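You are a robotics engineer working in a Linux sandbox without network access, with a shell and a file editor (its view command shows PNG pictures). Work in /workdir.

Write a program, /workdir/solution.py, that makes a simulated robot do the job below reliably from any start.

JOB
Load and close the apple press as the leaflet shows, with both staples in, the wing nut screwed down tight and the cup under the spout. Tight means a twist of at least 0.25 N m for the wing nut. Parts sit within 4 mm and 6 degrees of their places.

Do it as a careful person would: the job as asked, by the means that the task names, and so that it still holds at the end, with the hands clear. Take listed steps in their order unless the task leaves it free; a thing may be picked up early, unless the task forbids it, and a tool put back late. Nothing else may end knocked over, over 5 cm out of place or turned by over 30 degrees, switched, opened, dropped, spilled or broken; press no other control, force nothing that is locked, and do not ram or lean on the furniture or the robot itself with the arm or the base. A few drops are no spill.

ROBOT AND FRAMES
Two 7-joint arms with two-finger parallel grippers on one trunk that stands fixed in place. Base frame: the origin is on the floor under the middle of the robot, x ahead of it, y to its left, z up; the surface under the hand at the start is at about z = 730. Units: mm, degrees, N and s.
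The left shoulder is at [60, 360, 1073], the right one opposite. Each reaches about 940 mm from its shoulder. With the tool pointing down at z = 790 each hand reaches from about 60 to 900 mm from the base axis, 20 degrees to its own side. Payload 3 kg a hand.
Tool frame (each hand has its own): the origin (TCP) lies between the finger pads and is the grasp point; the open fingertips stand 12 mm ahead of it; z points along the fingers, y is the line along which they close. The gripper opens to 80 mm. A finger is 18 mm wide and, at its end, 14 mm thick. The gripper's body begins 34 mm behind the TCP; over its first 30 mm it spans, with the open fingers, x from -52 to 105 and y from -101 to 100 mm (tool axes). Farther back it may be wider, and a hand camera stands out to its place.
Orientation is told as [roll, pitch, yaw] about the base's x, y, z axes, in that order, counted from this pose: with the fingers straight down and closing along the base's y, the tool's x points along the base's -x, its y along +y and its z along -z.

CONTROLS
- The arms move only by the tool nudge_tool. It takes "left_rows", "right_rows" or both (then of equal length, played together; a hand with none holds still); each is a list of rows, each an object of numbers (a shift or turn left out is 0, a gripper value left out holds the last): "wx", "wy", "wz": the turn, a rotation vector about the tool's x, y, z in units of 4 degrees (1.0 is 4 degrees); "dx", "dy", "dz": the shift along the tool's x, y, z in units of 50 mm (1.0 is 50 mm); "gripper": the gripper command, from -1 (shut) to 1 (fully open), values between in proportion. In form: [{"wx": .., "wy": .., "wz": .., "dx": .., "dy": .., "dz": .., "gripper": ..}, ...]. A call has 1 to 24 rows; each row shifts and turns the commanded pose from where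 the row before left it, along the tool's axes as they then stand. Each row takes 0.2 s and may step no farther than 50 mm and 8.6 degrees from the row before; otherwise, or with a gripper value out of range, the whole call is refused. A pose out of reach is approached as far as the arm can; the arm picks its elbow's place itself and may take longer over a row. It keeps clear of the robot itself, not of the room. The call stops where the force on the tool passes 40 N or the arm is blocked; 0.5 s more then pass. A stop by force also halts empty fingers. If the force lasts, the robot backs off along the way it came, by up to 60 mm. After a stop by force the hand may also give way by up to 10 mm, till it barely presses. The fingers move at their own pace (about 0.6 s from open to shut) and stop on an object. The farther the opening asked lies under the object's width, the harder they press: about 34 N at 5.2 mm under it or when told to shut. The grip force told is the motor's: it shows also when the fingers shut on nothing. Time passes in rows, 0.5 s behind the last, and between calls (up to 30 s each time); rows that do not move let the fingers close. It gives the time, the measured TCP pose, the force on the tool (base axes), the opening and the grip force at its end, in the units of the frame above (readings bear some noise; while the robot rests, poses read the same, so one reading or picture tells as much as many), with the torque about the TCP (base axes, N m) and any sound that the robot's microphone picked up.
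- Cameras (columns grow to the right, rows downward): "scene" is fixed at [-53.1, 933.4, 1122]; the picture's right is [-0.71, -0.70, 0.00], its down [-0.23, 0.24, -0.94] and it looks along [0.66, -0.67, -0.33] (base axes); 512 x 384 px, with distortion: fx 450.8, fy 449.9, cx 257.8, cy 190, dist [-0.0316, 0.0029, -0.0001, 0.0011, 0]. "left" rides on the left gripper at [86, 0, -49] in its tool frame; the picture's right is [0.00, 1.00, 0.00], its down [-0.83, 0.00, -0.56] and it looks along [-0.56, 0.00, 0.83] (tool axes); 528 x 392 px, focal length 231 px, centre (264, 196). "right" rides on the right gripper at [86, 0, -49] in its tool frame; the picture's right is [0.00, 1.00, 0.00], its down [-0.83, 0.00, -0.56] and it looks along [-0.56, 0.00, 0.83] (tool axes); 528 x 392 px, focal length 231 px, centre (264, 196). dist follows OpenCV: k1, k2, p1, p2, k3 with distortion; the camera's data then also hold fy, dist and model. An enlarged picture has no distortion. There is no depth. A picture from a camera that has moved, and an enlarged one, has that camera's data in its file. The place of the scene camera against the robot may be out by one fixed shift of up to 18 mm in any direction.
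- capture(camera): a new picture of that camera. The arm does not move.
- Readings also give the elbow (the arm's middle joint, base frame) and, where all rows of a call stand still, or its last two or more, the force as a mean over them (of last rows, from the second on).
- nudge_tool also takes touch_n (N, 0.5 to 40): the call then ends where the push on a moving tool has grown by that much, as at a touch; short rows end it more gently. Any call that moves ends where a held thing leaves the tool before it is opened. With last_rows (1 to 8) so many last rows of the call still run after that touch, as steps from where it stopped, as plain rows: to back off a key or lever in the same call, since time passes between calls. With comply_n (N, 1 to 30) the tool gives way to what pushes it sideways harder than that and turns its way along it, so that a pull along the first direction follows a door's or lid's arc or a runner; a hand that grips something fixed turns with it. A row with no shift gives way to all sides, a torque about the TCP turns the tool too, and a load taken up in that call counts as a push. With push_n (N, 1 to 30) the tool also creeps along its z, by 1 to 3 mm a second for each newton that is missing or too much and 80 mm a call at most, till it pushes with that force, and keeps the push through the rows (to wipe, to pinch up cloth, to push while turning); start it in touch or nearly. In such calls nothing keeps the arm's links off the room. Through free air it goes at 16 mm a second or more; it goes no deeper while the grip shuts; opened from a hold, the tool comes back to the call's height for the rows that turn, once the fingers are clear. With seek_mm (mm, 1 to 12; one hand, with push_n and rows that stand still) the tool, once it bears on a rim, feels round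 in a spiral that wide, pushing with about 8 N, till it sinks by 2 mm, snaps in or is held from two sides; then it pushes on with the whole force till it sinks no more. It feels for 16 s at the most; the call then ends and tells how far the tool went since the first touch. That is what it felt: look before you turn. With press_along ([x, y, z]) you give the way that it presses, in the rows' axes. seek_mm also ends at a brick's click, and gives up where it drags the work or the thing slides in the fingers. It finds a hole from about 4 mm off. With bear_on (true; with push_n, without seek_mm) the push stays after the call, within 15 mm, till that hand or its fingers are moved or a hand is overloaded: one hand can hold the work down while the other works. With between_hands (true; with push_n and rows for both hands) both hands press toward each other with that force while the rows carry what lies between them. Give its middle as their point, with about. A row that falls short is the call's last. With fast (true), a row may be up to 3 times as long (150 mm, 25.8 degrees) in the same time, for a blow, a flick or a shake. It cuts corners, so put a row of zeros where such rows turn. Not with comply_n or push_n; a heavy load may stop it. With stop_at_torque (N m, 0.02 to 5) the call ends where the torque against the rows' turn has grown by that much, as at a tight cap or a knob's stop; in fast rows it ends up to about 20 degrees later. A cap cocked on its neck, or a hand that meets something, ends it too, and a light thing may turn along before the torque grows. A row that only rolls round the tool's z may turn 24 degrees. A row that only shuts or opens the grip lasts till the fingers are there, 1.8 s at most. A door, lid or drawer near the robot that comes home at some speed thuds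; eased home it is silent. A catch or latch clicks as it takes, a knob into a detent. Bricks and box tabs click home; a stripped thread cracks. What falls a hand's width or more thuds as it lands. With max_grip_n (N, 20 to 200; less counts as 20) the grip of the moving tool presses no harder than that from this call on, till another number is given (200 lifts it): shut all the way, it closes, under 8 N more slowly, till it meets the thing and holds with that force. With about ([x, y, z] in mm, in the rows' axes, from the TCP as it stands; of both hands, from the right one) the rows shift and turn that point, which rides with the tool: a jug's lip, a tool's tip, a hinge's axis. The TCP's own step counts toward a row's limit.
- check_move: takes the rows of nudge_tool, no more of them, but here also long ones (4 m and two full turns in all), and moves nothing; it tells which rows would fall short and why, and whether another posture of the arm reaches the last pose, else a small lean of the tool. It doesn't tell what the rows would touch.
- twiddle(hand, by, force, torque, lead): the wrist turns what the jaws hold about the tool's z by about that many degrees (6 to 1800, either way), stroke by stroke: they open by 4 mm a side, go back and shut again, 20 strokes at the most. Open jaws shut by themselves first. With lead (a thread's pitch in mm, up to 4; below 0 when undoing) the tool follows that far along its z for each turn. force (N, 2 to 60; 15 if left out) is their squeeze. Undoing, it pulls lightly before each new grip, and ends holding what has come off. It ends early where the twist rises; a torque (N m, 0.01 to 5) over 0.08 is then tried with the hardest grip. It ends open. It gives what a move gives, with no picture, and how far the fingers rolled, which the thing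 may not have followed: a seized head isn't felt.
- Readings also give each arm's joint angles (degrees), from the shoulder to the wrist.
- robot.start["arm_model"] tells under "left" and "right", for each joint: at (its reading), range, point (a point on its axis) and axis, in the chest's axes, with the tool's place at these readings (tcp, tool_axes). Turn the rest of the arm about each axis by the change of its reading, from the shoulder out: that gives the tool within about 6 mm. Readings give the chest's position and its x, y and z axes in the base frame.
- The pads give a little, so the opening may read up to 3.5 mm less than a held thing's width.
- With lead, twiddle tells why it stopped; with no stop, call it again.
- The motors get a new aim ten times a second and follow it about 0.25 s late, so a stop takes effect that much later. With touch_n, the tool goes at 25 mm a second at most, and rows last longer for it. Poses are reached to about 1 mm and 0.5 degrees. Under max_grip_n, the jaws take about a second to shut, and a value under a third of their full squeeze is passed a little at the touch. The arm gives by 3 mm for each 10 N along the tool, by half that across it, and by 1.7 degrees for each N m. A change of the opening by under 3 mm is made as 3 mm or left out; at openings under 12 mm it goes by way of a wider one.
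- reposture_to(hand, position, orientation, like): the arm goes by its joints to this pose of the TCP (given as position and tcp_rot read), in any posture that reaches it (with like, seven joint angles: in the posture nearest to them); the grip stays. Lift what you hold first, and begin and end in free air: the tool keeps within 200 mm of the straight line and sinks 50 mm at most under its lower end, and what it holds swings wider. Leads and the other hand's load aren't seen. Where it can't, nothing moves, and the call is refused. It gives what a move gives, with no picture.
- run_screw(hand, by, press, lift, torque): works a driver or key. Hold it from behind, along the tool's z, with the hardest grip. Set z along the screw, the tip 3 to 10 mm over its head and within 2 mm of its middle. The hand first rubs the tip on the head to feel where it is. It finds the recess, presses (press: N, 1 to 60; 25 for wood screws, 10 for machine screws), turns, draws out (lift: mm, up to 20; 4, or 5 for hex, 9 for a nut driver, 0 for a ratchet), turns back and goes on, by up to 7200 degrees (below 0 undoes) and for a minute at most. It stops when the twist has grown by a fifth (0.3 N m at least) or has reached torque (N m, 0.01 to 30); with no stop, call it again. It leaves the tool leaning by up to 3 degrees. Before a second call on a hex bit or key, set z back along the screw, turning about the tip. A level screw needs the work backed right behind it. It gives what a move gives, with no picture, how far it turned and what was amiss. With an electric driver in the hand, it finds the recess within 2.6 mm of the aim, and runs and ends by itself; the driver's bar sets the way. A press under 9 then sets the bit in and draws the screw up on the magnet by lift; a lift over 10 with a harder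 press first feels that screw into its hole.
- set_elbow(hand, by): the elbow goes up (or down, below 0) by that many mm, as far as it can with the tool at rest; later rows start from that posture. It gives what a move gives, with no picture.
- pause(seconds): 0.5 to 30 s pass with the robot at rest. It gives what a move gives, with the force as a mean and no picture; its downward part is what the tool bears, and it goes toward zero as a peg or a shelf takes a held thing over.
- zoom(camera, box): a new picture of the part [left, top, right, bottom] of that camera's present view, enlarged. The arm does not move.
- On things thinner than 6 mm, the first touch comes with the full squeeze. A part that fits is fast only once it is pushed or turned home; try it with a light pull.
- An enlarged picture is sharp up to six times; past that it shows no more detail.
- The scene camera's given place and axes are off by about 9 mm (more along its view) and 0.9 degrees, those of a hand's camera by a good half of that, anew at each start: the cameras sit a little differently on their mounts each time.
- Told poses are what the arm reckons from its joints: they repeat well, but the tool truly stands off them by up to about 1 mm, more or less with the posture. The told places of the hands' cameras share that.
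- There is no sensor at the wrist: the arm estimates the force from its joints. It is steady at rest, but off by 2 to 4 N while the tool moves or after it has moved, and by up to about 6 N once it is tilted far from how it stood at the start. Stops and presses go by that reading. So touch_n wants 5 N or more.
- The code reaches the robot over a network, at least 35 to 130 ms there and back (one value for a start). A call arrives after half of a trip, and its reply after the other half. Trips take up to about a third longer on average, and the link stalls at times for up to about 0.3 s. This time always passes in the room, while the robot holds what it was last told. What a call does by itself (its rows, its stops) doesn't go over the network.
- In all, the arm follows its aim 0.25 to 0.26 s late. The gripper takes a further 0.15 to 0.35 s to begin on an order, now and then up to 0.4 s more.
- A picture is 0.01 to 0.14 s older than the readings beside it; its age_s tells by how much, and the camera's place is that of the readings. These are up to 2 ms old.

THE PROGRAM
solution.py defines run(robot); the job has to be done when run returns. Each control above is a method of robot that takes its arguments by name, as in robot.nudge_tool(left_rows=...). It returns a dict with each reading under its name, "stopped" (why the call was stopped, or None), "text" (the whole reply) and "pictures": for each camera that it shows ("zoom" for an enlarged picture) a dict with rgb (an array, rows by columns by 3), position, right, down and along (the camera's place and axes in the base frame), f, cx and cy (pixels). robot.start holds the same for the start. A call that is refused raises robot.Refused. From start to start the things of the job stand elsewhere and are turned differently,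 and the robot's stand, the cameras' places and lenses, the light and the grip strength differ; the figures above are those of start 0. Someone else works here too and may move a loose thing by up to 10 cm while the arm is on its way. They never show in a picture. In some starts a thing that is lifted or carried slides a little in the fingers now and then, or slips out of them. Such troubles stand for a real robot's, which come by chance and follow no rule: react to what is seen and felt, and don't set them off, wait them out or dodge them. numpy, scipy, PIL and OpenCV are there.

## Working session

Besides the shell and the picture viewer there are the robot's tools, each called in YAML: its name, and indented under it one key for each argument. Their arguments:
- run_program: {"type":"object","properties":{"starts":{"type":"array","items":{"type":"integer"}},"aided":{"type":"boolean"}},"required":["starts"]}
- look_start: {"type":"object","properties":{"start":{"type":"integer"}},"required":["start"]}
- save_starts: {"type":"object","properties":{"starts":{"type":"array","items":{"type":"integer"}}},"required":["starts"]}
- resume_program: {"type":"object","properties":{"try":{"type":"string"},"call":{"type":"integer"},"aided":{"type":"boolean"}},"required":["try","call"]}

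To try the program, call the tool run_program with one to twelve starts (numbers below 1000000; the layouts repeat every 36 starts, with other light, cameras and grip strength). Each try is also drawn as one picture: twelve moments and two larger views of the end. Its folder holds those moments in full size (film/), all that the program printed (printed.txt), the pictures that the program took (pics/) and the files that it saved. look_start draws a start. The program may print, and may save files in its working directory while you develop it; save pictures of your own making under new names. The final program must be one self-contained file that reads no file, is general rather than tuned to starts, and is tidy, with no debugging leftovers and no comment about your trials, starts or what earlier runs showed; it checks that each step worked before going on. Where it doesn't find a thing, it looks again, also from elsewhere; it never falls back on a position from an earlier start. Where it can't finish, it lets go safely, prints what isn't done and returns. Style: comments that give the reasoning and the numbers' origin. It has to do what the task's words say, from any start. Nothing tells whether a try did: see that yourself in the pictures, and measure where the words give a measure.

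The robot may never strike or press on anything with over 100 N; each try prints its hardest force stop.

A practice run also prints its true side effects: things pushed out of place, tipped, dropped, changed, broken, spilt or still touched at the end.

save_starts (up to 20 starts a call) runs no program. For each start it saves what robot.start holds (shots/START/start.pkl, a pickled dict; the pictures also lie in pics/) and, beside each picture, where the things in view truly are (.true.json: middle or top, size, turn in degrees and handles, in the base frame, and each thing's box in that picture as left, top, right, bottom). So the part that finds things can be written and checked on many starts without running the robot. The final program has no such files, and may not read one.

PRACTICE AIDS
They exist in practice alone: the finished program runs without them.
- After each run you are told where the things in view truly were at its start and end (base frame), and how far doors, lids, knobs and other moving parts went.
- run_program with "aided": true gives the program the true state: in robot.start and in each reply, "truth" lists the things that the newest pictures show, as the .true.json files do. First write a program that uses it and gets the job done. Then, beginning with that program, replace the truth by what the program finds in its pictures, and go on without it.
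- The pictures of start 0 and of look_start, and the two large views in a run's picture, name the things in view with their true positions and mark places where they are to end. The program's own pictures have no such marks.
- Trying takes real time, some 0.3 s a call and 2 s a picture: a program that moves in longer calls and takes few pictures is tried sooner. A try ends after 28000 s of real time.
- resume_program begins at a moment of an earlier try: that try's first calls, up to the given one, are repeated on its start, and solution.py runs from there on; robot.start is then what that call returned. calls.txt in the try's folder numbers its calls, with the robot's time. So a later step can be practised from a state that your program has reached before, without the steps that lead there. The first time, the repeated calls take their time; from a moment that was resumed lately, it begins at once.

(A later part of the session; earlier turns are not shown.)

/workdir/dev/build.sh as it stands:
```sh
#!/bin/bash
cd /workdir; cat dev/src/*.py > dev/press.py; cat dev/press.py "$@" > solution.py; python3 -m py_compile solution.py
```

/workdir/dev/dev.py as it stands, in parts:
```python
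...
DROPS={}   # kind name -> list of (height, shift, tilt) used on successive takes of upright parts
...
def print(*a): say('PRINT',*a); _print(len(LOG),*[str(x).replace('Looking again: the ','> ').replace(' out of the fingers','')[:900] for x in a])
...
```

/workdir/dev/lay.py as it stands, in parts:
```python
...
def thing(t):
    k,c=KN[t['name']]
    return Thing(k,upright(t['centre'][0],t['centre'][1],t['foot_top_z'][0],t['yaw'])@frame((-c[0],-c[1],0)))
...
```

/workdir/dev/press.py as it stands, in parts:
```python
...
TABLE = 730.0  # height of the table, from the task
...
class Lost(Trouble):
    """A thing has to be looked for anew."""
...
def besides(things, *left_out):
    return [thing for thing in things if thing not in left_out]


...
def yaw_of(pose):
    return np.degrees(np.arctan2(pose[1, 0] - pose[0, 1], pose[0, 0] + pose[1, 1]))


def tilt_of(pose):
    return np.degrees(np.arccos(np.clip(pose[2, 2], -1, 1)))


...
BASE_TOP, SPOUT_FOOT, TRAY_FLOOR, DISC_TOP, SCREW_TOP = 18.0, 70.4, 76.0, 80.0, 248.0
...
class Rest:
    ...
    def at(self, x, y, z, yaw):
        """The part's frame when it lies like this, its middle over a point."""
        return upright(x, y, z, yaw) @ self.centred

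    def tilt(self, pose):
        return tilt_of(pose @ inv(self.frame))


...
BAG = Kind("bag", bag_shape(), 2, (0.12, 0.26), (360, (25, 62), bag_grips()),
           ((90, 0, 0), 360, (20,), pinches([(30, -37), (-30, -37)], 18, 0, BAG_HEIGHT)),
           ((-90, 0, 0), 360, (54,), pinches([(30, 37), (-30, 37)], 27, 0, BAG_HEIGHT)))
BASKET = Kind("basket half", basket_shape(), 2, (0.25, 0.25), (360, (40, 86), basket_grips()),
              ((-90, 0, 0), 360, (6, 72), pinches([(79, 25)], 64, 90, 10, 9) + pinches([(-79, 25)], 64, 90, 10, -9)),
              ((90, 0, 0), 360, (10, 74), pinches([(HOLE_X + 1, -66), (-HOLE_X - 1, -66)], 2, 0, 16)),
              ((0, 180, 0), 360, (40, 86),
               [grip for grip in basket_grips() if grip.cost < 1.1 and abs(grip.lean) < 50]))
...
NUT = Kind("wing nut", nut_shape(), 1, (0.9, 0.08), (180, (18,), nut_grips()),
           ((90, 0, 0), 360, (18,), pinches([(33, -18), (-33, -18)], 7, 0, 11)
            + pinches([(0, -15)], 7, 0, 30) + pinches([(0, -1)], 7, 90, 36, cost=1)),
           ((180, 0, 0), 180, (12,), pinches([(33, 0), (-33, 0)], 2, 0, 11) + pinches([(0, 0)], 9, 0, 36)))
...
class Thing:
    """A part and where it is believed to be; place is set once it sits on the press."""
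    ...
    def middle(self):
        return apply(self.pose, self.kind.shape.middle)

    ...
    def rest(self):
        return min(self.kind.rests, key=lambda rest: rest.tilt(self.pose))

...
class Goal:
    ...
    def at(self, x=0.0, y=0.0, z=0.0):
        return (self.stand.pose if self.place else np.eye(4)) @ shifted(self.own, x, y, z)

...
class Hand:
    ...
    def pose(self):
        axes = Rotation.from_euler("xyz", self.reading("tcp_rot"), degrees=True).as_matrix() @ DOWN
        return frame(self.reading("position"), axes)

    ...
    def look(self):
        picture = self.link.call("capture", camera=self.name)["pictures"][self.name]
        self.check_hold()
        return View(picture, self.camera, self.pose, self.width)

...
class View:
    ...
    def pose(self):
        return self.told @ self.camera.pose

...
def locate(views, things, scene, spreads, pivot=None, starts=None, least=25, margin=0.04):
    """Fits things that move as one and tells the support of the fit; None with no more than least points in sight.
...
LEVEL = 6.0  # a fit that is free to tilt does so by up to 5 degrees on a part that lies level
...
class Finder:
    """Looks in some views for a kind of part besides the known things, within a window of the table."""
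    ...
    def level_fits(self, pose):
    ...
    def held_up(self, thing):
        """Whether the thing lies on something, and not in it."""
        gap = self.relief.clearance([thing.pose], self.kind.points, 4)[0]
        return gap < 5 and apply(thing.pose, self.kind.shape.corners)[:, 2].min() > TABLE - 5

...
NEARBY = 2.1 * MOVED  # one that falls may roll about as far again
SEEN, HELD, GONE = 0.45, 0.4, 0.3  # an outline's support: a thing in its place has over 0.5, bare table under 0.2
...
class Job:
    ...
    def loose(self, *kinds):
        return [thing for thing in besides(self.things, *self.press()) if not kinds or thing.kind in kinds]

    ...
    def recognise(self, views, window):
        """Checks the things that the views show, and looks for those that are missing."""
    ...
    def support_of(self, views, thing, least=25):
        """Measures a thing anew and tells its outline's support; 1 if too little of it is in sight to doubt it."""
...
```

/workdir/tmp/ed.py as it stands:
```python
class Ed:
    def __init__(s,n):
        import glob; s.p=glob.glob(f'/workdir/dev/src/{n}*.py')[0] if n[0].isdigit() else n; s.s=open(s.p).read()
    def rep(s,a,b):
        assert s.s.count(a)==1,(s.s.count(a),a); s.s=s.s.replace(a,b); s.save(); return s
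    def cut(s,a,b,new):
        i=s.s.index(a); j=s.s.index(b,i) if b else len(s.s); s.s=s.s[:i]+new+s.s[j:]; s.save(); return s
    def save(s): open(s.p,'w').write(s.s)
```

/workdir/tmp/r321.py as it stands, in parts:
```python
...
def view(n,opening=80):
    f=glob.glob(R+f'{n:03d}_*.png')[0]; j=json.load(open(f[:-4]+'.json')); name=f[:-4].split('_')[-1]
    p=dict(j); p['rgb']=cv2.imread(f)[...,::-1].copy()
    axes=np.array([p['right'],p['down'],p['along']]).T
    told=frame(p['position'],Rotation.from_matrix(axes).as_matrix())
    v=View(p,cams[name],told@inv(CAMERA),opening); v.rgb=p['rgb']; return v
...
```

```bash
cd /workdir; export OMP_NUM_THREADS=1 OPENBLAS_NUM_THREADS=1
cat > tmp/edit11.py <<'EOF'
import sys; sys.path.insert(0,'/workdir/tmp')
from ed import Ed
Ed('10').rep('''    def __init__(self, thing, how="is no longer where it was"):
        super().__init__(f"the {thing.kind.name} {how}", thing)
''','''    def __init__(self, thing, how):
        super().__init__(f"the {thing.kind.name} {how}", thing)


class Unseen(Lost):
    def __init__(self, thing):
        super().__init__(thing, "does not show where it was")
''')
Ed('20').rep('''        self.kind, self.pose, self.place, self.detours = kind, pose, None, 0
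''','''        self.kind, self.pose, self.place, self.detours = kind, pose, None, 0
        self.clearness = 1.0  # how well it shows from near by, against other things
''').rep('''    def slack(self, shift):
''','''    @property
    def rocks(self):
        """Whether it may have tipped onto a round side, where it can come to rest at any tilt."""
        return self.kind in (BAG, BASKET, NUT) and self.rest is not self.kind.upright

    def slack(self, shift):
''')
Ed('50').rep('''                if tilt_of(lying) < LEVEL and abs(lying[2, 3] - TABLE) < 4:
                    levelled = thing.rest.at(*lying[:2, 3], TABLE, yaw_of(lying))
                    yield from ((thing, 0.0) for thing in self.level_fits(levelled))
                elif self.held_up(thing):
''','''                is_level = tilt_of(lying) < LEVEL and abs(lying[2, 3] - TABLE) < 4
                if is_level:
                    levelled = thing.rest.at(*lying[:2, 3], TABLE, yaw_of(lying))
                    yield from ((thing, 0.0) for thing in self.level_fits(levelled))
                if (thing.rocks or not is_level) and self.held_up(thing):
''')
e=Ed('60')
e.rep('''        if thing.pose[2, 3] > TABLE + BASE_TOP / 2:
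''','''        if thing.rocks or thing.pose[2, 3] > TABLE + BASE_TOP / 2:
''').rep('''            if better > share + 0.1 and askew.rest.tilt(askew.pose) > LEVEL:
                thing.pose, share = askew.pose, better
        return share
''','''            if better > share + 0.1 and (thing.rocks or askew.rest.tilt(askew.pose) > LEVEL):
                thing.pose, share = askew.pose, better
        return share / thing.clearness
''').rep('''            self.recognise(views, thing.middle()[:2] + [[-NEARBY], [NEARBY]])
''','''            self.recognise(views, thing.middle()[:2] + [[-NEARBY], [NEARBY]])
        for found in self.loose(thing.kind) if isinstance(trouble, Unseen) else ():
            if norm(found.middle() - thing.middle()) < 10:
                # It is there after all, as nearly as a poor fit tells; so next time a fainter outline will do.
                found.clearness = 0.7 * thing.clearness
''').rep('''        if (locate([hand.look()], [copy], besides(self.things, thing), [thing.slack(2)]) or 1) < GONE:
''','''        share = locate([hand.look()], [copy], besides(self.things, thing), [thing.slack(2)]) or 1
        if share / thing.clearness < GONE:
''')
for n in ('self.stand','thing','other'):
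    e.s=e.s.replace(f'raise Lost({n})\n',f'raise Unseen({n})\n')
e.save()
e.rep('''        except Lost:
            guesses''','''        except Unseen:
            guesses''')
EOF
python3 tmp/edit11.py && ./dev/build.sh dev/dev.py && grep -n "Lost\|Unseen" dev/src/*.py && awk 'length>120' dev/press.py
cat > tmp/r321c.py <<'EOF'
import sys; sys.path.insert(0,'/workdir/tmp')
from r321 import *
class J(Job):
    def __init__(s): s.things=[]
j=J()
for start in ('found','level'):
  for n in (310,344,378,412,446,480):
    t=Thing(BAG,bag.pose)
    if start=='level':
        l=t.pose@inv(t.rest.centred); t=next(Finder(wide,BAG,[],table,win).level_fits(t.rest.at(*l[:2,3],TABLE,yaw_of(l))))
    j.things=[t]; s=j.support_of([view(n)],t); print(start,n,round(s,2),np.round(t.middle(),1),round(t.rest.tilt(t.pose),1))
EOF
python3 tmp/r321c.py
```

```text
dev/src/10_geometry.py:43:class Lost(Trouble):
dev/src/10_geometry.py:50:class Unseen(Lost):
dev/src/40_hands.py:86:                raise Lost(thing, "slipped out of the fingers")
dev/src/60_job.py:235:        lost = isinstance(trouble, Lost) and thing in self.loose()
dev/src/60_job.py:245:        for found in self.loose(thing.kind) if isinstance(trouble, Unseen) else ():
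dev/src/60_job.py:267:            raise Unseen(self.stand)
dev/src/60_job.py:279:        except Unseen:
dev/src/60_job.py:305:            raise Unseen(thing)
dev/src/60_job.py:309:                raise Unseen(other)
dev/src/60_job.py:317:            raise Unseen(thing)
dev/src/60_job.py:449:            raise Lost(thing, "has been moved to where a grip fits")
dev/src/60_job.py:465:            raise Unseen(thing)
[(array([463.7,  63.9, 759.1]), 2, np.float64(5.3), np.float64(0.78))]
found 310 0.91 [464.2  63.9 757.3] 5.3
found 344 0.66 [464.1  64.3 757.7] 5.1
found 378 0.89 [464.   64.  757.2] 5.3
found 412 0.75 [464.   64.1 757.3] 5.2
found 446 0.65 [464.3  64.4 757.7] 5.2
found 480 0.64 [464.3  64.4 757.5] 5.2
level 310 0.89 [462.8  64.6 757.2] 5.4
level 344 0.67 [463.8  64.5 757.5] 5.0
level 378 0.89 [462.4  64.8 756.9] 5.4
level 412 0.76 [464.1  64.2 757.2] 5.2
level 446 0.67 [463.9  64.7 757.5] 5.0
level 480 0.65 [464.   64.6 757.3] 5.1
```

```bash
cd /workdir; cat > dev/cfg4.py <<'EOF'
DROPS.update({'bag':[(40,0,55,180),(40,0,55,0)],'basket half':[(50,0,60,0)],'wing nut':[(60,0,50)]})
EOF
./dev/build.sh dev/dev.py dev/cfg4.py; cp -r dev/src dev/src_v9
```

```text
(no output)
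```

run_program:
  starts: [321,300,303,307,310,314,316,319]
  aided: true

```text
start 321: the program ran to its end; ended at 1966 s after 1183 calls; force stops 0; side effects: none; picture: runs/045_start321/film.png
truly, at the start (base frame, mm): press stand middle [674.0, 182.0, 854.0], turned -88.0 degrees; basket half middle [425.0, 366.0, 774.0], turned 13.0 degrees; pomace bag middle [914.0, 257.0, 767.0], turned 33.0 degrees; press board middle [694.0, -63.0, 744.0], turned -92.0 degrees; basket staple middle [686.0, 646.0, 764.0], turned -121.0 degrees; press block middle [464.0, 181.0, 741.0], turned -96.0 degrees; press block middle [548.0, -275.0, 741.0], turned 142.0 degrees; basket half middle [744.0, 473.0, 774.0], turned -90.0 degrees; pomace bag middle [882.0, 682.0, 767.0], turned 167.0 degrees; press board middle [797.0, -72.0, 744.0], turned -90.0 degrees; basket staple middle [633.0, 678.0, 764.0], turned -121.0 degrees; press block middle [488.0, -52.0, 741.0], turned -88.0 degrees; press block middle [509.0, -151.0, 741.0], turned 109.0 degrees; thrust plate middle [698.0, -222.0, 740.0], turned -101.0 degrees; juice cup middle [572.0, 522.0, 752.0], turned 103.0 degrees; wing nut middle [684.0, -348.0, 745.0], turned -127.0 degrees
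truly, at the end (base frame, mm): press stand middle [674.0, 182.0, 854.0], turned -88.0 degrees; basket half middle [629.0, 221.0, 850.0], turned 92.0 degrees; pomace bag middle [716.0, 223.0, 847.0], turned -89.0 degrees; press board middle [710.0, 223.0, 898.0], turned -88.0 degrees; basket staple middle [670.0, 317.0, 880.0], turned -88.0 degrees; press block middle [642.0, 222.0, 929.0], turned -178.0 degrees; press block middle [703.0, 224.0, 929.0], turned -178.0 degrees; basket half middle [717.0, 225.0, 850.0], turned -88.0 degrees; pomace bag middle [630.0, 221.0, 847.0], turned 92.0 degrees; press board middle [637.0, 220.0, 898.0], turned 92.0 degrees; basket staple middle [676.0, 128.0, 880.0], turned -88.0 degrees; press block middle [671.0, 263.0, 907.0], turned -88.0 degrees; press block middle [673.0, 181.0, 907.0], turned 92.0 degrees; thrust plate middle [673.0, 223.0, 950.0], turned -99.0 degrees; juice cup middle [678.0, 76.0, 770.0], turned 134.0 degrees; wing nut middle [673.0, 222.0, 975.0], turned -5.0 degrees
60 > bag slipped.
99 > bag was DROPPED.
165 > bag was DROPPED.
234 > bag has been moved to where a grip fits.
337 > basket half was DROPPED.
468 Looking again: reposture_to was refused: it found no way there; nothing moved.
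938 > wing nut was DROPPED.
1182 The press is loaded and closed, the wing nut is tight and the cup is under the spout.

start 300: the program ran to its end; ended at 1781 s after 1066 calls; force stops 0; side effects: none; picture: runs/045_start300/film.png
truly, at the start (base frame, mm): press stand middle [503.0, 180.0, 854.0], turned -88.0 degrees; basket half middle [407.0, 496.0, 774.0], turned -111.0 degrees; pomace bag middle [797.0, 346.0, 767.0], turned -152.0 degrees; press board middle [569.0, -124.0, 744.0], turned -97.0 degrees; basket staple middle [649.0, 676.0, 764.0], turned -80.0 degrees; press block middle [496.0, -5.0, 741.0], turned -95.0 degrees; press block middle [432.0, -205.0, 741.0], turned -112.0 degrees; basket half middle [618.0, 496.0, 774.0], turned -81.0 degrees; pomace bag middle [791.0, 676.0, 767.0], turned 23.0 degrees; press board middle [692.0, -75.0, 744.0], turned -94.0 degrees; basket staple middle [588.0, 665.0, 764.0], turned -80.0 degrees; press block middle [723.0, 146.0, 741.0], turned -52.0 degrees; press block middle [439.0, -63.0, 741.0], turned -77.0 degrees; thrust plate middle [642.0, -349.0, 740.0], turned -24.0 degrees; juice cup middle [471.0, 744.0, 752.0], turned -107.0 degrees; wing nut middle [780.0, -231.0, 745.0], turned -82.0 degrees
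truly, at the end (base frame, mm): press stand middle [503.0, 180.0, 854.0], turned -88.0 degrees; basket half middle [457.0, 219.0, 850.0], turned 92.0 degrees; pomace bag middle [545.0, 222.0, 847.0], turned -84.0 degrees; press board middle [464.0, 219.0, 898.0], turned 92.0 degrees; basket staple middle [497.0, 314.0, 880.0], turned -88.0 degrees; press block middle [530.0, 221.0, 929.0], turned -178.0 degrees; press block middle [502.0, 179.0, 907.0], turned -88.0 degrees; basket half middle [544.0, 222.0, 850.0], turned -88.0 degrees; pomace bag middle [457.0, 219.0, 847.0], turned 92.0 degrees; press board middle [538.0, 221.0, 898.0], turned -88.0 degrees; basket staple middle [504.0, 125.0, 880.0], turned -88.0 degrees; press block middle [500.0, 260.0, 907.0], turned -88.0 degrees; press block middle [471.0, 218.0, 929.0], turned 2.0 degrees; thrust plate middle [501.0, 219.0, 950.0], turned -52.0 degrees; juice cup middle [506.0, 75.0, 770.0], turned -161.0 degrees; wing nut middle [501.0, 219.0, 975.0], turned 179.0 degrees
75 > bag was DROPPED.
98 > bag does not show where it was.
161 > bag was DROPPED.
260 > basket half slipped.
297 > basket half was DROPPED.
801 > wing nut was DROPPED.
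1012 > cup slipped.
1066 The press is loaded and closed, the wing nut is tight and the cup is under the spout.

start 303: the program ran to its end; ended at 1553 s after 876 calls; force stops 0; side effects: ap nut on the floor; picture: runs/045_start303/film.png
truly, at the start (base frame, mm): press stand middle [597.0, 98.0, 854.0], turned -172.0 degrees; basket half middle [577.0, 390.0, 774.0], turned -96.0 degrees; pomace bag middle [879.0, 299.0, 767.0], turned -108.0 degrees; press board middle [692.0, -123.0, 744.0], turned -87.0 degrees; basket staple middle [615.0, 579.0, 764.0], turned -91.0 degrees; press block middle [467.0, -81.0, 741.0], turned -69.0 degrees; press block middle [552.0, -190.0, 741.0], turned -180.0 degrees; basket half middle [683.0, 380.0, 774.0], turned -90.0 degrees; pomace bag middle [820.0, 498.0, 767.0], turned -171.0 degrees; press board middle [791.0, -203.0, 744.0], turned -83.0 degrees; basket staple middle [553.0, 579.0, 764.0], turned -91.0 degrees; press block middle [608.0, -322.0, 741.0], turned -45.0 degrees; press block middle [396.0, -290.0, 741.0], turned -45.0 degrees; thrust plate middle [720.0, -388.0, 740.0], turned 176.0 degrees; juice cup middle [394.0, 386.0, 752.0], turned 19.0 degrees; wing nut middle [805.0, -368.0, 745.0], turned -86.0 degrees
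truly, at the end (base frame, mm): press stand middle [597.0, 98.0, 854.0], turned -172.0 degrees; basket half middle [630.0, 146.0, 850.0], turned 7.0 degrees; pomace bag middle [630.0, 147.0, 847.0], turned 8.0 degrees; press board middle [641.0, 66.0, 898.0], turned -172.0 degrees; basket staple middle [542.0, 91.0, 880.0], turned 8.0 degrees; press block middle [676.0, 109.0, 907.0], turned -172.0 degrees; press block middle [641.0, 74.0, 929.0], turned -83.0 degrees; basket half middle [641.0, 60.0, 850.0], turned -173.0 degrees; press board middle [631.0, 140.0, 898.0], turned 8.0 degrees; basket staple middle [730.0, 116.0, 880.0], turned -172.0 degrees; press block middle [632.0, 133.0, 929.0], turned 98.0 degrees; press block middle [597.0, 98.0, 907.0], turned 8.0 degrees; thrust plate middle [637.0, 102.0, 950.0], turned 124.0 degrees; juice cup middle [394.0, 386.0, 752.0], turned 19.0 degrees; wing nut middle [822.0, -881.0, 15.0], turned 83.0 degrees
64 > bag was DROPPED.
102 > bag was DROPPED.
259 > basket half was DROPPED.
345 > basket half slipped.
776 > wing nut was DROPPED.
873 Giving up: the wing nut is not to be seen.
876 Not done, since these are not in place: wing nut, cup.

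start 307: the program ran to its end; ended at 1851 s after 1035 calls; force stops 0; side effects: none; picture: runs/045_start307/film.png
truly, at the start (base frame, mm): press stand middle [591.0, 246.0, 854.0], turned -168.0 degrees; basket half middle [479.0, 515.0, 774.0], turned -155.0 degrees; pomace bag middle [811.0, 517.0, 767.0], turned 7.0 degrees; press board middle [586.0, -40.0, 744.0], turned -87.0 degrees; basket staple middle [561.0, 689.0, 764.0], turned -77.0 degrees; press block middle [574.0, -227.0, 741.0], turned -177.0 degrees; press block middle [410.0, -179.0, 741.0], turned 46.0 degrees; basket half middle [865.0, 292.0, 774.0], turned -95.0 degrees; pomace bag middle [829.0, 657.0, 767.0], turned -44.0 degrees; press board middle [740.0, -93.0, 744.0], turned -96.0 degrees; basket staple middle [501.0, 675.0, 764.0], turned -77.0 degrees; press block middle [351.0, -52.0, 741.0], turned 78.0 degrees; press block middle [503.0, -238.0, 741.0], turned -161.0 degrees; thrust plate middle [663.0, -247.0, 740.0], turned 11.0 degrees; juice cup middle [669.0, 566.0, 752.0], turned 158.0 degrees; wing nut middle [760.0, -285.0, 745.0], turned -99.0 degrees
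truly, at the end (base frame, mm): press stand middle [591.0, 246.0, 854.0], turned -168.0 degrees; basket half middle [640.0, 212.0, 850.0], turned -167.0 degrees; pomace bag middle [620.0, 297.0, 847.0], turned 13.0 degrees; press board middle [639.0, 218.0, 898.0], turned -167.0 degrees; basket staple middle [538.0, 234.0, 880.0], turned 13.0 degrees; press block middle [637.0, 226.0, 929.0], turned 103.0 degrees; press block middle [591.0, 245.0, 907.0], turned 13.0 degrees; basket half middle [620.0, 297.0, 850.0], turned 13.0 degrees; pomace bag middle [639.0, 211.0, 847.0], turned -167.0 degrees; press board middle [622.0, 291.0, 898.0], turned 13.0 degrees; basket staple middle [724.0, 276.0, 880.0], turned -168.0 degrees; press block middle [670.0, 263.0, 907.0], turned 12.0 degrees; press block middle [624.0, 284.0, 929.0], turned -77.0 degrees; thrust plate middle [630.0, 254.0, 950.0], turned 20.0 degrees; juice cup middle [669.0, 566.0, 752.0], turned 158.0 degrees; wing nut middle [796.0, -189.0, 748.0], turned -82.0 degrees
67 > bag was DROPPED.
105 > bag was DROPPED.
210 > basket half was DROPPED.
495 > board slipped.
612 Looking again: a block seems to have been pushed out of its place.
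650 > block slipped.
755 > thrust plate slipped.
790 > thrust plate slipped.
873 > wing nut was DROPPED.
891 Looking again: no grip brings the wing nut to where it has to go.
908 Looking again: no grip brings the wing nut to where it has to go.
925 Looking again: no grip brings the wing nut to where it has to go.
942 Looking again: no grip brings the wing nut to where it has to go.
960 Looking again: no grip brings the wing nut to where it has to go.
977 Looking again: no grip brings the wing nut to where it has to go.
994 Looking again: no grip brings the wing nut to where it has to go.
1011 Looking again: no grip brings the wing nut to where it has to go.
1029 Giving up: the wing nut does not get into its place.
1035 Not done, since these are not in place: wing nut, cup.

start 310: the program ran to its end; ended at 1901 s after 1160 calls; force stops 0; side effects: none; picture: runs/045_start310/film.png
truly, at the start (base frame, mm): press stand middle [585.0, 86.0, 854.0], turned -89.0 degrees; basket half middle [408.0, 398.0, 774.0], turned 130.0 degrees; pomace bag middle [787.0, 333.0, 767.0], turned -172.0 degrees; press board middle [638.0, -191.0, 744.0], turned -109.0 degrees; basket staple middle [738.0, 570.0, 764.0], turned -118.0 degrees; press block middle [407.0, 203.0, 741.0], turned 176.0 degrees; press block middle [522.0, -362.0, 741.0], turned 118.0 degrees; basket half middle [837.0, 122.0, 774.0], turned -104.0 degrees; pomace bag middle [930.0, 491.0, 767.0], turned 134.0 degrees; press board middle [747.0, -172.0, 744.0], turned -90.0 degrees; basket staple middle [683.0, 599.0, 764.0], turned -118.0 degrees; press block middle [272.0, -90.0, 741.0], turned 122.0 degrees; press block middle [394.0, -42.0, 741.0], turned 51.0 degrees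; thrust plate middle [653.0, -393.0, 740.0], turned -9.0 degrees; juice cup middle [574.0, 507.0, 752.0], turned 35.0 degrees; wing nut middle [763.0, -390.0, 745.0], turned -82.0 degrees
truly, at the end (base frame, mm): press stand middle [585.0, 85.0, 854.0], turned -89.0 degrees; basket half middle [628.0, 127.0, 850.0], turned -89.0 degrees; pomace bag middle [541.0, 125.0, 847.0], turned -89.0 degrees; press board middle [548.0, 125.0, 898.0], turned 92.0 degrees; press block middle [584.0, 166.0, 907.0], turned -88.0 degrees; press block middle [615.0, 127.0, 929.0], turned 2.0 degrees; basket half middle [541.0, 126.0, 850.0], turned 91.0 degrees; pomace bag middle [627.0, 128.0, 847.0], turned 92.0 degrees; press board middle [622.0, 127.0, 898.0], turned -87.0 degrees; basket staple middle [587.0, 31.0, 880.0], turned 91.0 degrees; press block middle [556.0, 125.0, 929.0], turned 2.0 degrees; press block middle [586.0, 85.0, 907.0], turned 92.0 degrees; thrust plate middle [585.0, 126.0, 950.0], turned -37.0 degrees; juice cup middle [588.0, -21.0, 770.0], turned -20.0 degrees; wing nut middle [584.0, 125.0, 975.0], turned -178.0 degrees
82 > bag was DROPPED.
210 > bag was DROPPED.
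245 > bag slipped.
345 > basket half was DROPPED.
534 > staple does not show where it was.
648 high board
756 > block slipped.
932 > wing nut was DROPPED.
1160 The press is loaded and closed, the wing nut is tight and the cup is under the spout.

start 314: the program ran to its end; ended at 1526 s after 957 calls; force stops 0; side effects: none; picture: runs/045_start314/film.png
truly, at the start (base frame, mm): press stand middle [589.0, 287.0, 854.0], turned -88.0 degrees; basket half middle [405.0, 585.0, 774.0], turned -154.0 degrees; pomace bag middle [795.0, 444.0, 767.0], turned 72.0 degrees; press board middle [641.0, 24.0, 744.0], turned -100.0 degrees; basket staple middle [514.0, 744.0, 764.0], turned -118.0 degrees; press block middle [491.0, 37.0, 741.0], turned -67.0 degrees; press block middle [426.0, -35.0, 741.0], turned -101.0 degrees; basket half middle [599.0, 575.0, 774.0], turned -94.0 degrees; pomace bag middle [836.0, 628.0, 767.0], turned 167.0 degrees; press board middle [746.0, -19.0, 744.0], turned -88.0 degrees; basket staple middle [460.0, 773.0, 764.0], turned -118.0 degrees; press block middle [319.0, 257.0, 741.0], turned -177.0 degrees; press block middle [509.0, -227.0, 741.0], turned 4.0 degrees; thrust plate middle [377.0, -127.0, 740.0], turned -74.0 degrees; juice cup middle [703.0, 791.0, 752.0], turned -170.0 degrees; wing nut middle [700.0, -213.0, 745.0], turned 117.0 degrees
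truly, at the end (base frame, mm): press stand middle [589.0, 287.0, 854.0], turned -88.0 degrees; basket half middle [631.0, 328.0, 850.0], turned -88.0 degrees; pomace bag middle [632.0, 328.0, 847.0], turned -88.0 degrees; press board middle [624.0, 328.0, 898.0], turned -88.0 degrees; press block middle [585.0, 366.0, 907.0], turned -88.0 degrees; press block middle [590.0, 286.0, 907.0], turned -88.0 degrees; basket half middle [544.0, 324.0, 850.0], turned 92.0 degrees; pomace bag middle [543.0, 325.0, 847.0], turned 92.0 degrees; press board middle [550.0, 324.0, 898.0], turned 92.0 degrees; basket staple middle [592.0, 232.0, 880.0], turned -88.0 degrees; press block middle [557.0, 325.0, 929.0], turned -177.0 degrees; press block middle [618.0, 327.0, 929.0], turned 3.0 degrees; thrust plate middle [588.0, 327.0, 950.0], turned -64.0 degrees; juice cup middle [594.0, 182.0, 770.0], turned -134.0 degrees; wing nut middle [588.0, 326.0, 975.0], turned 159.0 degrees
65 > bag was DROPPED.
136 > bag was DROPPED.
247 > basket half was DROPPED.
704 > wing nut was DROPPED.
957 The press is loaded and closed, the wing nut is tight and the cup is under the spout.

start 316: the program ran to its end; ended at 1667 s after 1036 calls; force stops 0; side effects: none; picture: runs/045_start316/film.png
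truly, at the start (base frame, mm): press stand middle [596.0, 243.0, 854.0], turned -93.0 degrees; basket half middle [391.0, 707.0, 774.0], turned -119.0 degrees; pomace bag middle [788.0, 293.0, 767.0], turned 99.0 degrees; press board middle [704.0, -18.0, 744.0], turned -84.0 degrees; basket staple middle [761.0, 740.0, 764.0], turned -65.0 degrees; press block middle [387.0, 56.0, 741.0], turned -66.0 degrees; press block middle [493.0, -88.0, 741.0], turned 4.0 degrees; basket half middle [659.0, 523.0, 774.0], turned -87.0 degrees; pomace bag middle [845.0, 530.0, 767.0], turned -105.0 degrees; press board middle [801.0, 17.0, 744.0], turned -92.0 degrees; basket staple middle [705.0, 713.0, 764.0], turned -65.0 degrees; press block middle [575.0, 22.0, 741.0], turned -60.0 degrees; press block middle [647.0, -256.0, 741.0], turned -177.0 degrees; thrust plate middle [770.0, -171.0, 740.0], turned 12.0 degrees; juice cup middle [392.0, 498.0, 752.0], turned 153.0 degrees; wing nut middle [742.0, -326.0, 745.0], turned -4.0 degrees
truly, at the end (base frame, mm): press stand middle [596.0, 243.0, 854.0], turned -93.0 degrees; basket half middle [554.0, 284.0, 850.0], turned 87.0 degrees; pomace bag middle [554.0, 284.0, 847.0], turned 87.0 degrees; press board middle [635.0, 280.0, 898.0], turned -93.0 degrees; basket staple middle [592.0, 187.0, 880.0], turned -93.0 degrees; press block middle [600.0, 322.0, 907.0], turned -93.0 degrees; press block middle [594.0, 243.0, 907.0], turned -93.0 degrees; basket half middle [641.0, 280.0, 850.0], turned -93.0 degrees; press board middle [560.0, 285.0, 898.0], turned 87.0 degrees; press block middle [627.0, 281.0, 929.0], turned -3.0 degrees; press block middle [568.0, 283.0, 929.0], turned 177.0 degrees; thrust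 plate middle [598.0, 281.0, 950.0], turned 34.0 degrees; juice cup middle [589.0, 137.0, 770.0], turned 63.0 degrees; wing nut middle [598.0, 283.0, 975.0], turned -73.0 degrees
91 > bag was DROPPED.
145 > bag was DROPPED.
265 > basket half does not show where it was.
302 > basket half was DROPPED.
749 high thrust plate
756 high thrust plate
763 high thrust plate
798 > wing nut was DROPPED.
1036 The press is loaded and closed, the wing nut is tight and the cup is under the spout.

start 319: the program ran to its end; ended at 1538 s after 883 calls; force stops 0; side effects: ap nut on the floor; picture: runs/045_start319/film.png
truly, at the start (base frame, mm): press stand middle [605.0, 204.0, 854.0], turned 2.0 degrees; basket half middle [512.0, 505.0, 774.0], turned 103.0 degrees; pomace bag middle [805.0, 423.0, 767.0], turned -149.0 degrees; press board middle [641.0, -36.0, 744.0], turned -82.0 degrees; basket staple middle [783.0, 702.0, 764.0], turned -70.0 degrees; press block middle [730.0, -170.0, 741.0], turned -76.0 degrees; press block middle [477.0, -106.0, 741.0], turned -96.0 degrees; basket half middle [661.0, 520.0, 774.0], turned -83.0 degrees; pomace bag middle [827.0, 567.0, 767.0], turned -154.0 degrees; press board middle [741.0, -47.0, 744.0], turned -90.0 degrees; basket staple middle [724.0, 681.0, 764.0], turned -70.0 degrees; press block middle [327.0, 41.0, 741.0], turned -125.0 degrees; press block middle [478.0, -12.0, 741.0], turned -15.0 degrees; thrust plate middle [527.0, -219.0, 740.0], turned 90.0 degrees; juice cup middle [384.0, 698.0, 752.0], turned -167.0 degrees; wing nut middle [699.0, -251.0, 745.0], turned -157.0 degrees
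truly, at the end (base frame, mm): press stand middle [605.0, 204.0, 854.0], turned 2.0 degrees; basket half middle [567.0, 159.0, 850.0], turned -178.0 degrees; pomace bag middle [567.0, 158.0, 847.0], turned -178.0 degrees; press board middle [568.0, 165.0, 898.0], turned -178.0 degrees; basket staple middle [660.0, 206.0, 880.0], turned 2.0 degrees; press block middle [567.0, 173.0, 929.0], turned -88.0 degrees; press block middle [564.0, 232.0, 929.0], turned -88.0 degrees; basket half middle [563.0, 246.0, 850.0], turned 3.0 degrees; press board middle [565.0, 240.0, 898.0], turned 2.0 degrees; basket staple middle [471.0, 199.0, 880.0], turned 2.0 degrees; press block middle [606.0, 204.0, 907.0], turned -178.0 degrees; press block middle [525.0, 200.0, 907.0], turned 2.0 degrees; thrust plate middle [566.0, 203.0, 950.0], turned 122.0 degrees; juice cup middle [384.0, 698.0, 752.0], turned -167.0 degrees; wing nut middle [903.0, -563.0, 15.0], turned 84.0 degrees
50 > bag does not show where it was.
87 > bag was DROPPED.
125 > bag was DROPPED.
223 > basket half was DROPPED.
324 Looking again: reposture_to was refused: it found no way there; nothing moved.
782 > wing nut was DROPPED.
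879 Giving up: the wing nut is not to be seen.
882 Not done, since these are not in place: wing nut, cup.
```

```bash
cd /workdir; grep -n "wing nut" runs/045_start307/dev.txt | cut -c1-220 | head -30; echo; grep -n -A12 "wing nut was DROPPED" runs/045_start303/dev.txt | cut -c1-200 | head -20; cat tmp/p4.py; sed -n 395,603p dev/src/30_planning.py
```

```text
421:849 == wing nut rest 0 right lean 0 roll 0 skew 0 cost 3.9 TABLE [762.0, -286.0, 745.0] grip [0.0, 0.0, 21.0] t 1431.7
422:858      loc wing nut 0.81 245 by [-1.7, -0.4, 0.0] 0.2 err [-0.2, -1.9, 0.0] -0.2 tilt 0.0/0
424:864      loc wing nut 0.59 332 by [0.2, 1.4, 0.0] 1.1 err [0.0, -0.4, 0.0] 0.9 tilt 0.0/0
426:867      held wing nut 0.5 274 by [0.0, 0.1, -0.1] 1.5 err [0.8, -1.5, 0.1] -1.5 tilt 1.5/0
427:873 PRINT Looking again: the wing nut was DROPPED.
428:876 look around wing nut [764.0, -282.0, 846.0]
432:891    find wing nut 17 s [(np.float64(0.98), 1, [798.0, -190.0, 747.0], 'err [1.9, -0.5, -1.4] -8.8 tilt 88.6/90')]
434:891 PRINT Looking again: no grip brings the wing nut to where it has to go.
435:894 look around wing nut [798.0, -190.0, 747.0]
439:908 PRINT Looking again: no grip brings the wing nut to where it has to go.
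440:911 look around wing nut [798.0, -189.0, 746.0]
444:925 PRINT Looking again: no grip brings the wing nut to where it has to go.
445:928 look around wing nut [798.0, -190.0, 746.0]
449:942 PRINT Looking again: no grip brings the wing nut to where it has to go.
450:945 look around wing nut [798.0, -189.0, 747.0]
455:960 PRINT Looking again: no grip brings the wing nut to where it has to go.
456:963 look around wing nut [798.0, -190.0, 746.0]
459:977 PRINT Looking again: no grip brings the wing nut to where it has to go.
460:980 look around wing nut [798.0, -190.0, 747.0]
463:994 PRINT Looking again: no grip brings the wing nut to where it has to go.
464:997 look around wing nut [798.0, -189.0, 746.0]
468:1011 PRINT Looking again: no grip brings the wing nut to where it has to go.
469:1014 look around wing nut [798.0, -189.0, 746.0]
474:1029 PRINT Giving up: the wing nut does not get into its place.
475:1035 PRINT Not done, since these are not in place: wing nut, cup.

387:776 PRINT Looking again: the wing nut was DROPPED.
388-779 look around wing nut [808.0, -371.0, 848.0]
389-794      loc stand 0.69 602 by [0.5, 0.0, 0.0] 0.0 err [-1.3, 1.6, -0.3] -0.7 tilt 0.0/0
390-794    find wing nut 14 s []
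391-794 missing ['wing nut']
392-794 survey
393-835      loc stand 0.68 5804 by [0.1, -1.1, 0.0] 0.1 err [-1.2, 0.5, -0.3] -0.6 tilt 0.0/0
394-835    find wing nut 110 s []
395-873      loc stand 0.68 9421 by [0.0, -0.0, 0.0] 0.0 err [-1.2, 0.5, -0.3] -0.6 tilt 0.0/0
396-873    find wing nut 128 s []
397-873 missing ['wing nut']
398-873 PRINT Giving up: the wing nut is not to be seen.
399-876 PRINT Not done, since these are not in place: wing nut, cup.
import sys,time; sys.path.insert(0,'/workdir/dev'); sys.path.insert(0,'/workdir/tmp')
from p1 import *
for i in map(int,sys.argv[1:]):
    rng=np.random.default_rng(i)
    th,start,table=world(i); pl=Planner({h:Arm(start,h) for h in HANDS}); stand=[t for t in th if t.kind is STAND][0]
    steps=leaflet_steps()
    for step in steps[:6]:
        for t,pc in zip([t for t in th if t.kind is step[0].kind and t.place is None],step): t.pose,t.place=stand.pose@pc.pose,pc
    t=[t for t in th if t.kind is PLATE][0]; keep=t.pose; res=[]
    for trial in range(4):
        t0=time.time()
        for _ in range(500):
            xy=keep[:2,3]+rng.normal(size=2)*30 if trial==0 else stand.pose[:2,3]+rng.normal(size=2)*130
            t.pose=PLATE.rests[1].at(*xy,730,rng.uniform(0,360))
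            if Relief([o for o in th if o is not t and norm(o.middle()-t.middle())<450]).clearance([t.pose],PLATE.points,2)[0]>-1 and xy[0]>240: break
        out=[]; todo=list(steps[6]); at=np.round(apply(inv(stand.pose),t.middle())[:2]).tolist(); t.place=None; t.detours=0
        while todo and len(out)<4: advance(pl,th,[t],todo,stand,table,out)
        res.append(f"{at} {round(time.time()-t0)}s "+' '.join(out).replace('thr:',''))
    print(i,' | '.join(res),flush=True)
        """The widest opening with which the grip fits, and its cost; None if it does not fit."""
        for extra in OPENINGS:
            opening = min(80.0, grip.span + extra) if grip.width else 0.0
            cost = relief.crowding(pose @ grip.tool, opening)
            if np.isfinite(cost):
                return opening, grip.cost + cost + (OPENINGS[0] - extra) / 20
        return None

    def gives(self, goals, choices, relief):
        """{choice: [(goal, cost)]} of the choices that can put a part down at one of the goals."""
        options, tools = [], []
        for goal in goals:
            fits = {grip: goal.crowding(grip, relief) for grip in {grip: None for _, grip in choices}
                    if grip.exact or not goal.place}
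            for choice in choices:
                if np.isfinite(fits.get(choice[1], np.inf)):
                    options.append((choice, goal, fits[choice[1]]))
                    tools.append([goal.at() @ choice[1].tool, shifted(goal.outside() @ choice[1].tool, z=20)])
        found, strains = {}, self.strains([option[0] for option in options], tools, relief)
        for (choice, goal, cost), strain in zip(options, strains):
            if np.isfinite(strain):
                found.setdefault(choice, []).append((goal, cost + strain))
        return found

    @staticmethod
    def pair(thing, takes, gives):
        return [Plan(choice[0], thing, choice[1], opening, goal, cost + more)
                for choice, (opening, cost) in takes.items() for goal, more in gives.get(choice, [])]

    def route(self, plans, relief, tries=20):
        """Those of the cheapest plans for one thing whose whole path the arm can follow."""
        routed = []
        for hand, arm in self.arms.items():
            tried = []
            for plan in sorted((plan for plan in plans if plan.hand == hand), key=lambda plan: plan.cost)[:tries]:
                take = plan.thing.pose @ plan.grip.tool
                load = load_of(plan.thing.kind, inv(plan.grip.tool), plan.grip.span)
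                tried += [replace(plan, cost=plan.cost + cost, path=[shifted(take, z=HOVER), take, *path])
                          for path, cost in plan.goal.paths(take, plan.grip, load, relief)]
            if tried:
                starts, _ = arm.solve([plan.path[0] for plan in tried], relief)
                strains = arm.follow(starts, [plan.path for plan in tried], relief)[1].max(1)
                routed += [replace(plan, joints=start, strain=strain, cost=plan.cost + strain)
                           for plan, start, strain in zip(tried, starts, strains) if np.isfinite(strain)]
        return routed

    def via_table(self, thing, takes, gives, relief, table):
        """The first legs of transfers in which the thing is put down on a free spot and taken anew."""
        onward = {choice: min(cost for _, cost in found) for choice, found in gives.items()}
        first = best_choices({choice: cost for choice, (_, cost) in takes.items()})
        goals, later = table_goals(thing.kind, thing.rest, relief, table), {}
        for goal, retakes in zip(goals, self.takes([goal.at() for goal in goals], best_choices(onward), relief)):
            if thing.rest is STAPLE.upright:
                later[goal] = 4 * DETOUR  # it falls over there, and has to be handed over
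            elif retakes:
                second_leg = min(cost + onward[choice] for choice, (_, cost) in retakes.items())
                later[goal] = DETOUR * (1 + thing.detours) + second_leg
        plans = self.pair(thing, takes, self.gives(list(later), first, relief))
        return self.route([replace(plan, cost=plan.cost + later[plan.goal]) for plan in plans], relief)

    def aside(self, things, thing, table):
        """Plans that put a thing down on a free spot."""
        relief = Relief(besides(things, thing))
        (takes,) = self.takes([thing.pose], thing.rest.choices, Relief(things))
        first = best_choices({choice: cost for choice, (_, cost) in takes.items()})
        gives = self.gives(table_goals(thing.kind, thing.rest, relief, table), first, relief)
        return self.route(self.pair(thing, takes, self.flips(thing, takes, relief, table) or gives), relief)

    @staticmethod
    def flips(thing, takes, relief, table):
        """Like gives, for the plate upside down. It comes to lie where it was, or further back where there is room."""
        found = {}
        for choice, back in itertools.product(takes if thing.rest is PLATE.rests[1] else (), (0, 70, 140)):
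            start = thing.pose @ choice[1].tool
            # As its rim rises, the closing finger first slides it ahead by up to 28 mm.
            swept = [shifted(thing.pose, *far * facing(start)) for far in range(28, -back - 1, -14)]
            goal = Flip(upright(*swept[-1][:3, 3] - [0, 0, PLATE_HEIGHT], 0))
            if (min(on_table(table, pose[:3, 3]) for pose in swept) > PLATE.shape.radius
                    and relief.clearance(swept, PLATE.points, 2).min() > -1
                    and all(np.isfinite(relief.crowding(tool, 80)) for tool in goal.way(start))):
                found.setdefault(choice, []).append((goal, DETOUR + back / 70))
        return found

    def drags(self, thing, relief, everything, table):
        """Plans that draw a thing over the table to where a grip fits it."""
        shape, middle = thing.kind.shape, thing.middle()
        corners = apply(thing.pose, shape.corners)
        length = max((thing.pose[:3, :3] * np.ptp(shape.corners, axis=0)).T * [1, 1, 0], key=norm)
        ways = np.array([rot([0, 0, turn]) @ length for turn in range(0, 360, 30)]) / norm(length)
        # The first 15 mm are not checked: the thing may touch what it has come to lie against.
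        moves = [(k, shifted(thing.pose, *ways[k] * far)) for k, far in itertools.product(range(12), (30, 60, 100))
                 if relief.clearance([shifted(thing.pose, *ways[k] * step) for step in range(15, far + 10, 10)],
                                     thing.kind.points, 2).min() > -1
                 and on_table(table, middle + ways[k] * far) > shape.radius]
        retakes = self.takes([pose for _, pose in moves], thing.rest.choices, relief)
        if thing.rest is PLATE.rests[1]:
            retakes = [{choice: found[choice] for choice in self.flips(Thing(PLATE, pose), found, relief, table)}
                       for (_, pose), found in zip(moves, retakes)]
        foot, plans = corners[corners[:, 2] < corners[:, 2].min() + 8], []
        for spot in middle + np.outer([0, 0.3, -0.3], length):
            top = Relief([thing]).under(spot, 10)
            # It tips unless its foot reaches ahead of the push and its weight by the friction times the height.
            ahead = ((foot - (2 * spot + middle) / 3) @ ways.T).max(0)
            if ahead.min() <= 0:
                continue
            grips = [Grip(*spot[:2], top + 1, heading, lean, 0, norm(spot - middle) / 30)
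                     for heading, lean in itertools.product(range(0, 360, 30), (0, -20, 20, -40, 40))]
            for grip in grips:
                grip.tool, grip.rest = inv(thing.pose) @ grip.tool, thing.rest
            (takes,) = self.takes([thing.pose], list(itertools.product(HANDS, grips)), everything)
            goals = [(Drag(pose), DETOUR * (3 + thing.detours) + min(cost for _, cost in found.values()))
                     for (k, pose), found in zip(moves, retakes) if found and ahead[k] > FRICTION * (top - TABLE)]
            plans += self.pair(thing, takes, dict.fromkeys(takes, goals))
        return self.route(plans, relief, tries=100)

    def free_spot(self, hand, grip, thing, relief, table):
        """A goal on the table for a thing that is held already; a little above it if the hand does not get so low."""
        goals = table_goals(thing.kind, grip.rest, relief, table)
        for height in (0, 10, 20, 30):
            for found in self.gives([Goal(goal.at(z=height)) for goal in goals], [(hand, grip)], relief).values():
                # A way of 300 mm, or a turn of 120 degrees, costs 1.
                costs = {goal: cost + np.dot(apart(goal.at(), thing.pose), [1 / 300, 1 / 120]) for goal, cost in found}
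                return min(costs, key=costs.get)
        raise Trouble(f"there is no room to put the {thing.kind.name} down", thing)

    def meetings(self, part, direct, relief):
        """Like gives, for a part that has tipped over.

        One hand cannot right it so near the table. So it hands the part over in the air, and
        the other takes it with a grip for the upright part: at best one that reaches a goal directly.
        """
        alone = Thing(part.kind, upright(0, 0, TABLE + 200, 0))
        onward, own = {}, Relief([alone])
        for hand, grip in part.kind.upright.choices:
            leads_on = (hand, grip) in direct or part.kind is not STAPLE  # a staple does not stand on the table
            if grip.exact and leads_on and self.opening(alone.pose, grip, own):
                goal, cost = min(direct.get((hand, grip), [(None, DETOUR + 3)]), key=lambda option: option[1])
                onward[hand, grip] = goal, grip.cost + cost
        ranked, options = sorted(onward, key=lambda choice: onward[choice][1]), []
        for hand, grip in (choice for choice in part.rest.choices if choice[1].exact):
            takers = (other for other in ranked if other[0] != hand and go_together(grip, other[1]))
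            for taker in itertools.islice(takers, 3):
                goal, cost = onward[taker]
                options += [((hand, grip), Meeting(pose, grip, *taker, goal), cost + (pose[2, 3] - TABLE) / 250)
                            for pose in meeting_poses(**{hand: grip.tool, taker[0]: taker[1].tool})]
        costs = np.array([cost for _, _, cost in options])
        for choices in ([choice for choice, _, _ in options],
                        [(meeting.hand, meeting.grip) for _, meeting, _ in options]):
            tools = [meeting.at() @ grip.tool for (_, meeting, _), (_, grip) in zip(options, choices)]
            costs += self.strains(choices, [[tool, backed(tool, WAIT)] for tool in tools], relief)
        found = {}
        for index in np.argsort(costs)[:np.isfinite(costs).sum()]:
            choice, meeting, _ = options[index]
            tools = (backed(meeting.at() @ grip.tool, back)
                     for grip in (choice[1], meeting.grip) for back in (0, WAIT / 2))
            if len(found.get(choice, [])) < 2 and relief.clearance(tools, HOUSING_POINTS, 16).min() > 25:
                found.setdefault(choice, []).append((meeting, costs[index]))
        return found

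    def viewpoints(self, point, relief, count=4):
        """A hand, and frames from which its camera sees the point from sides that differ."""
        tools = [frame(point, tool_axes(heading, lean)) @ frame(-CAMERA[:3, 3] - distance * SIGHT)
                 for heading, lean, distance in itertools.product(range(-180, 180, 30), (0, -18, 25), (250, 340))]
        tools = np.array(tools)[relief.clearance(tools, np.vstack([HOUSING_POINTS, finger_points(80)]), 16) > 40]
        sights, tours = tools[:, :3, :3] @ SIGHT, []
        for hand, arm in self.arms.items():
            costs = arm.solve(tools, relief)[1] + norm(tools[:, :3, 3] - point, axis=1) / 100
            chosen, total = [], 0.0
            while len(chosen) < count and np.isfinite(costs).any():
                chosen.append(costs.argmin())
                total += costs.min()
                # A view from within some 25 degrees of a chosen one adds little.
                costs = costs + 8 * np.exp(-(norm(sights - sights[chosen[-1]], axis=1) / 0.45) ** 2)
            tours.append((total if chosen else np.inf, hand, sorted(set(chosen))))
        _, hand, chosen = min(tours)
        return hand, tools[chosen]


def meeting_poses(left, right):
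    """Poses for a part at which two hands, given in its frame, come from their own sides."""
    across = Rotation.align_vectors([[0, 1, 0]], [right[:3, 2] - left[:3, 2]])[0].as_matrix()
    for spin, point in itertools.product(range(0, 360, 30), MEETING_POINTS):
        axes = rot([0, spin, 0]) @ across
        if axes[2] @ left[:3, 2] < 0.1:
            yield frame(point, axes) @ frame(-(left[:3, 3] + right[:3, 3]) / 2)


def on_table(table, point):
    """How far the point lies within the table's outline."""
    return cv2.pointPolygonTest(np.float32(table), point[:2], True)


def best_choices(costs, count=6):
    """The cheapest few choices of each hand."""
    ranked = sorted(costs, key=costs.get)
    return [choice for hand in HANDS for choice in [choice for choice in ranked if choice[0] == hand][:count]]


def table_goals(kind, rest, relief, table, count=20):
    """Goals all ways round on spots within the table's outline, spread out and with the most room."""
    free, radius = np.zeros(Relief.SHAPE, np.uint8), kind.shape.radius
    cv2.fillConvexPoly(free, np.int32((table - Relief.CORNER) / Relief.CELL)[:, ::-1].copy(), 1)
    room = cv2.distanceTransform(free * (relief.heights <= TABLE), cv2.DIST_L2, 5) * Relief.CELL
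    room, spots = np.minimum(room, radius + 90), []  # that much is enough for the gripper's body all round
    while len(spots) < count and room.max() > radius + 12:
        i, j = np.unravel_index(room.argmax(), room.shape)
        spots.append(np.array([i, j]) * Relief.CELL + Relief.CORNER)
        cv2.circle(room, (int(j), int(i)), int(110 / Relief.CELL), 0, -1)
    return [Goal(rest.at(*spot, TABLE, yaw)) for spot in spots for yaw in range(0, rest.period or 30, 30)]
```

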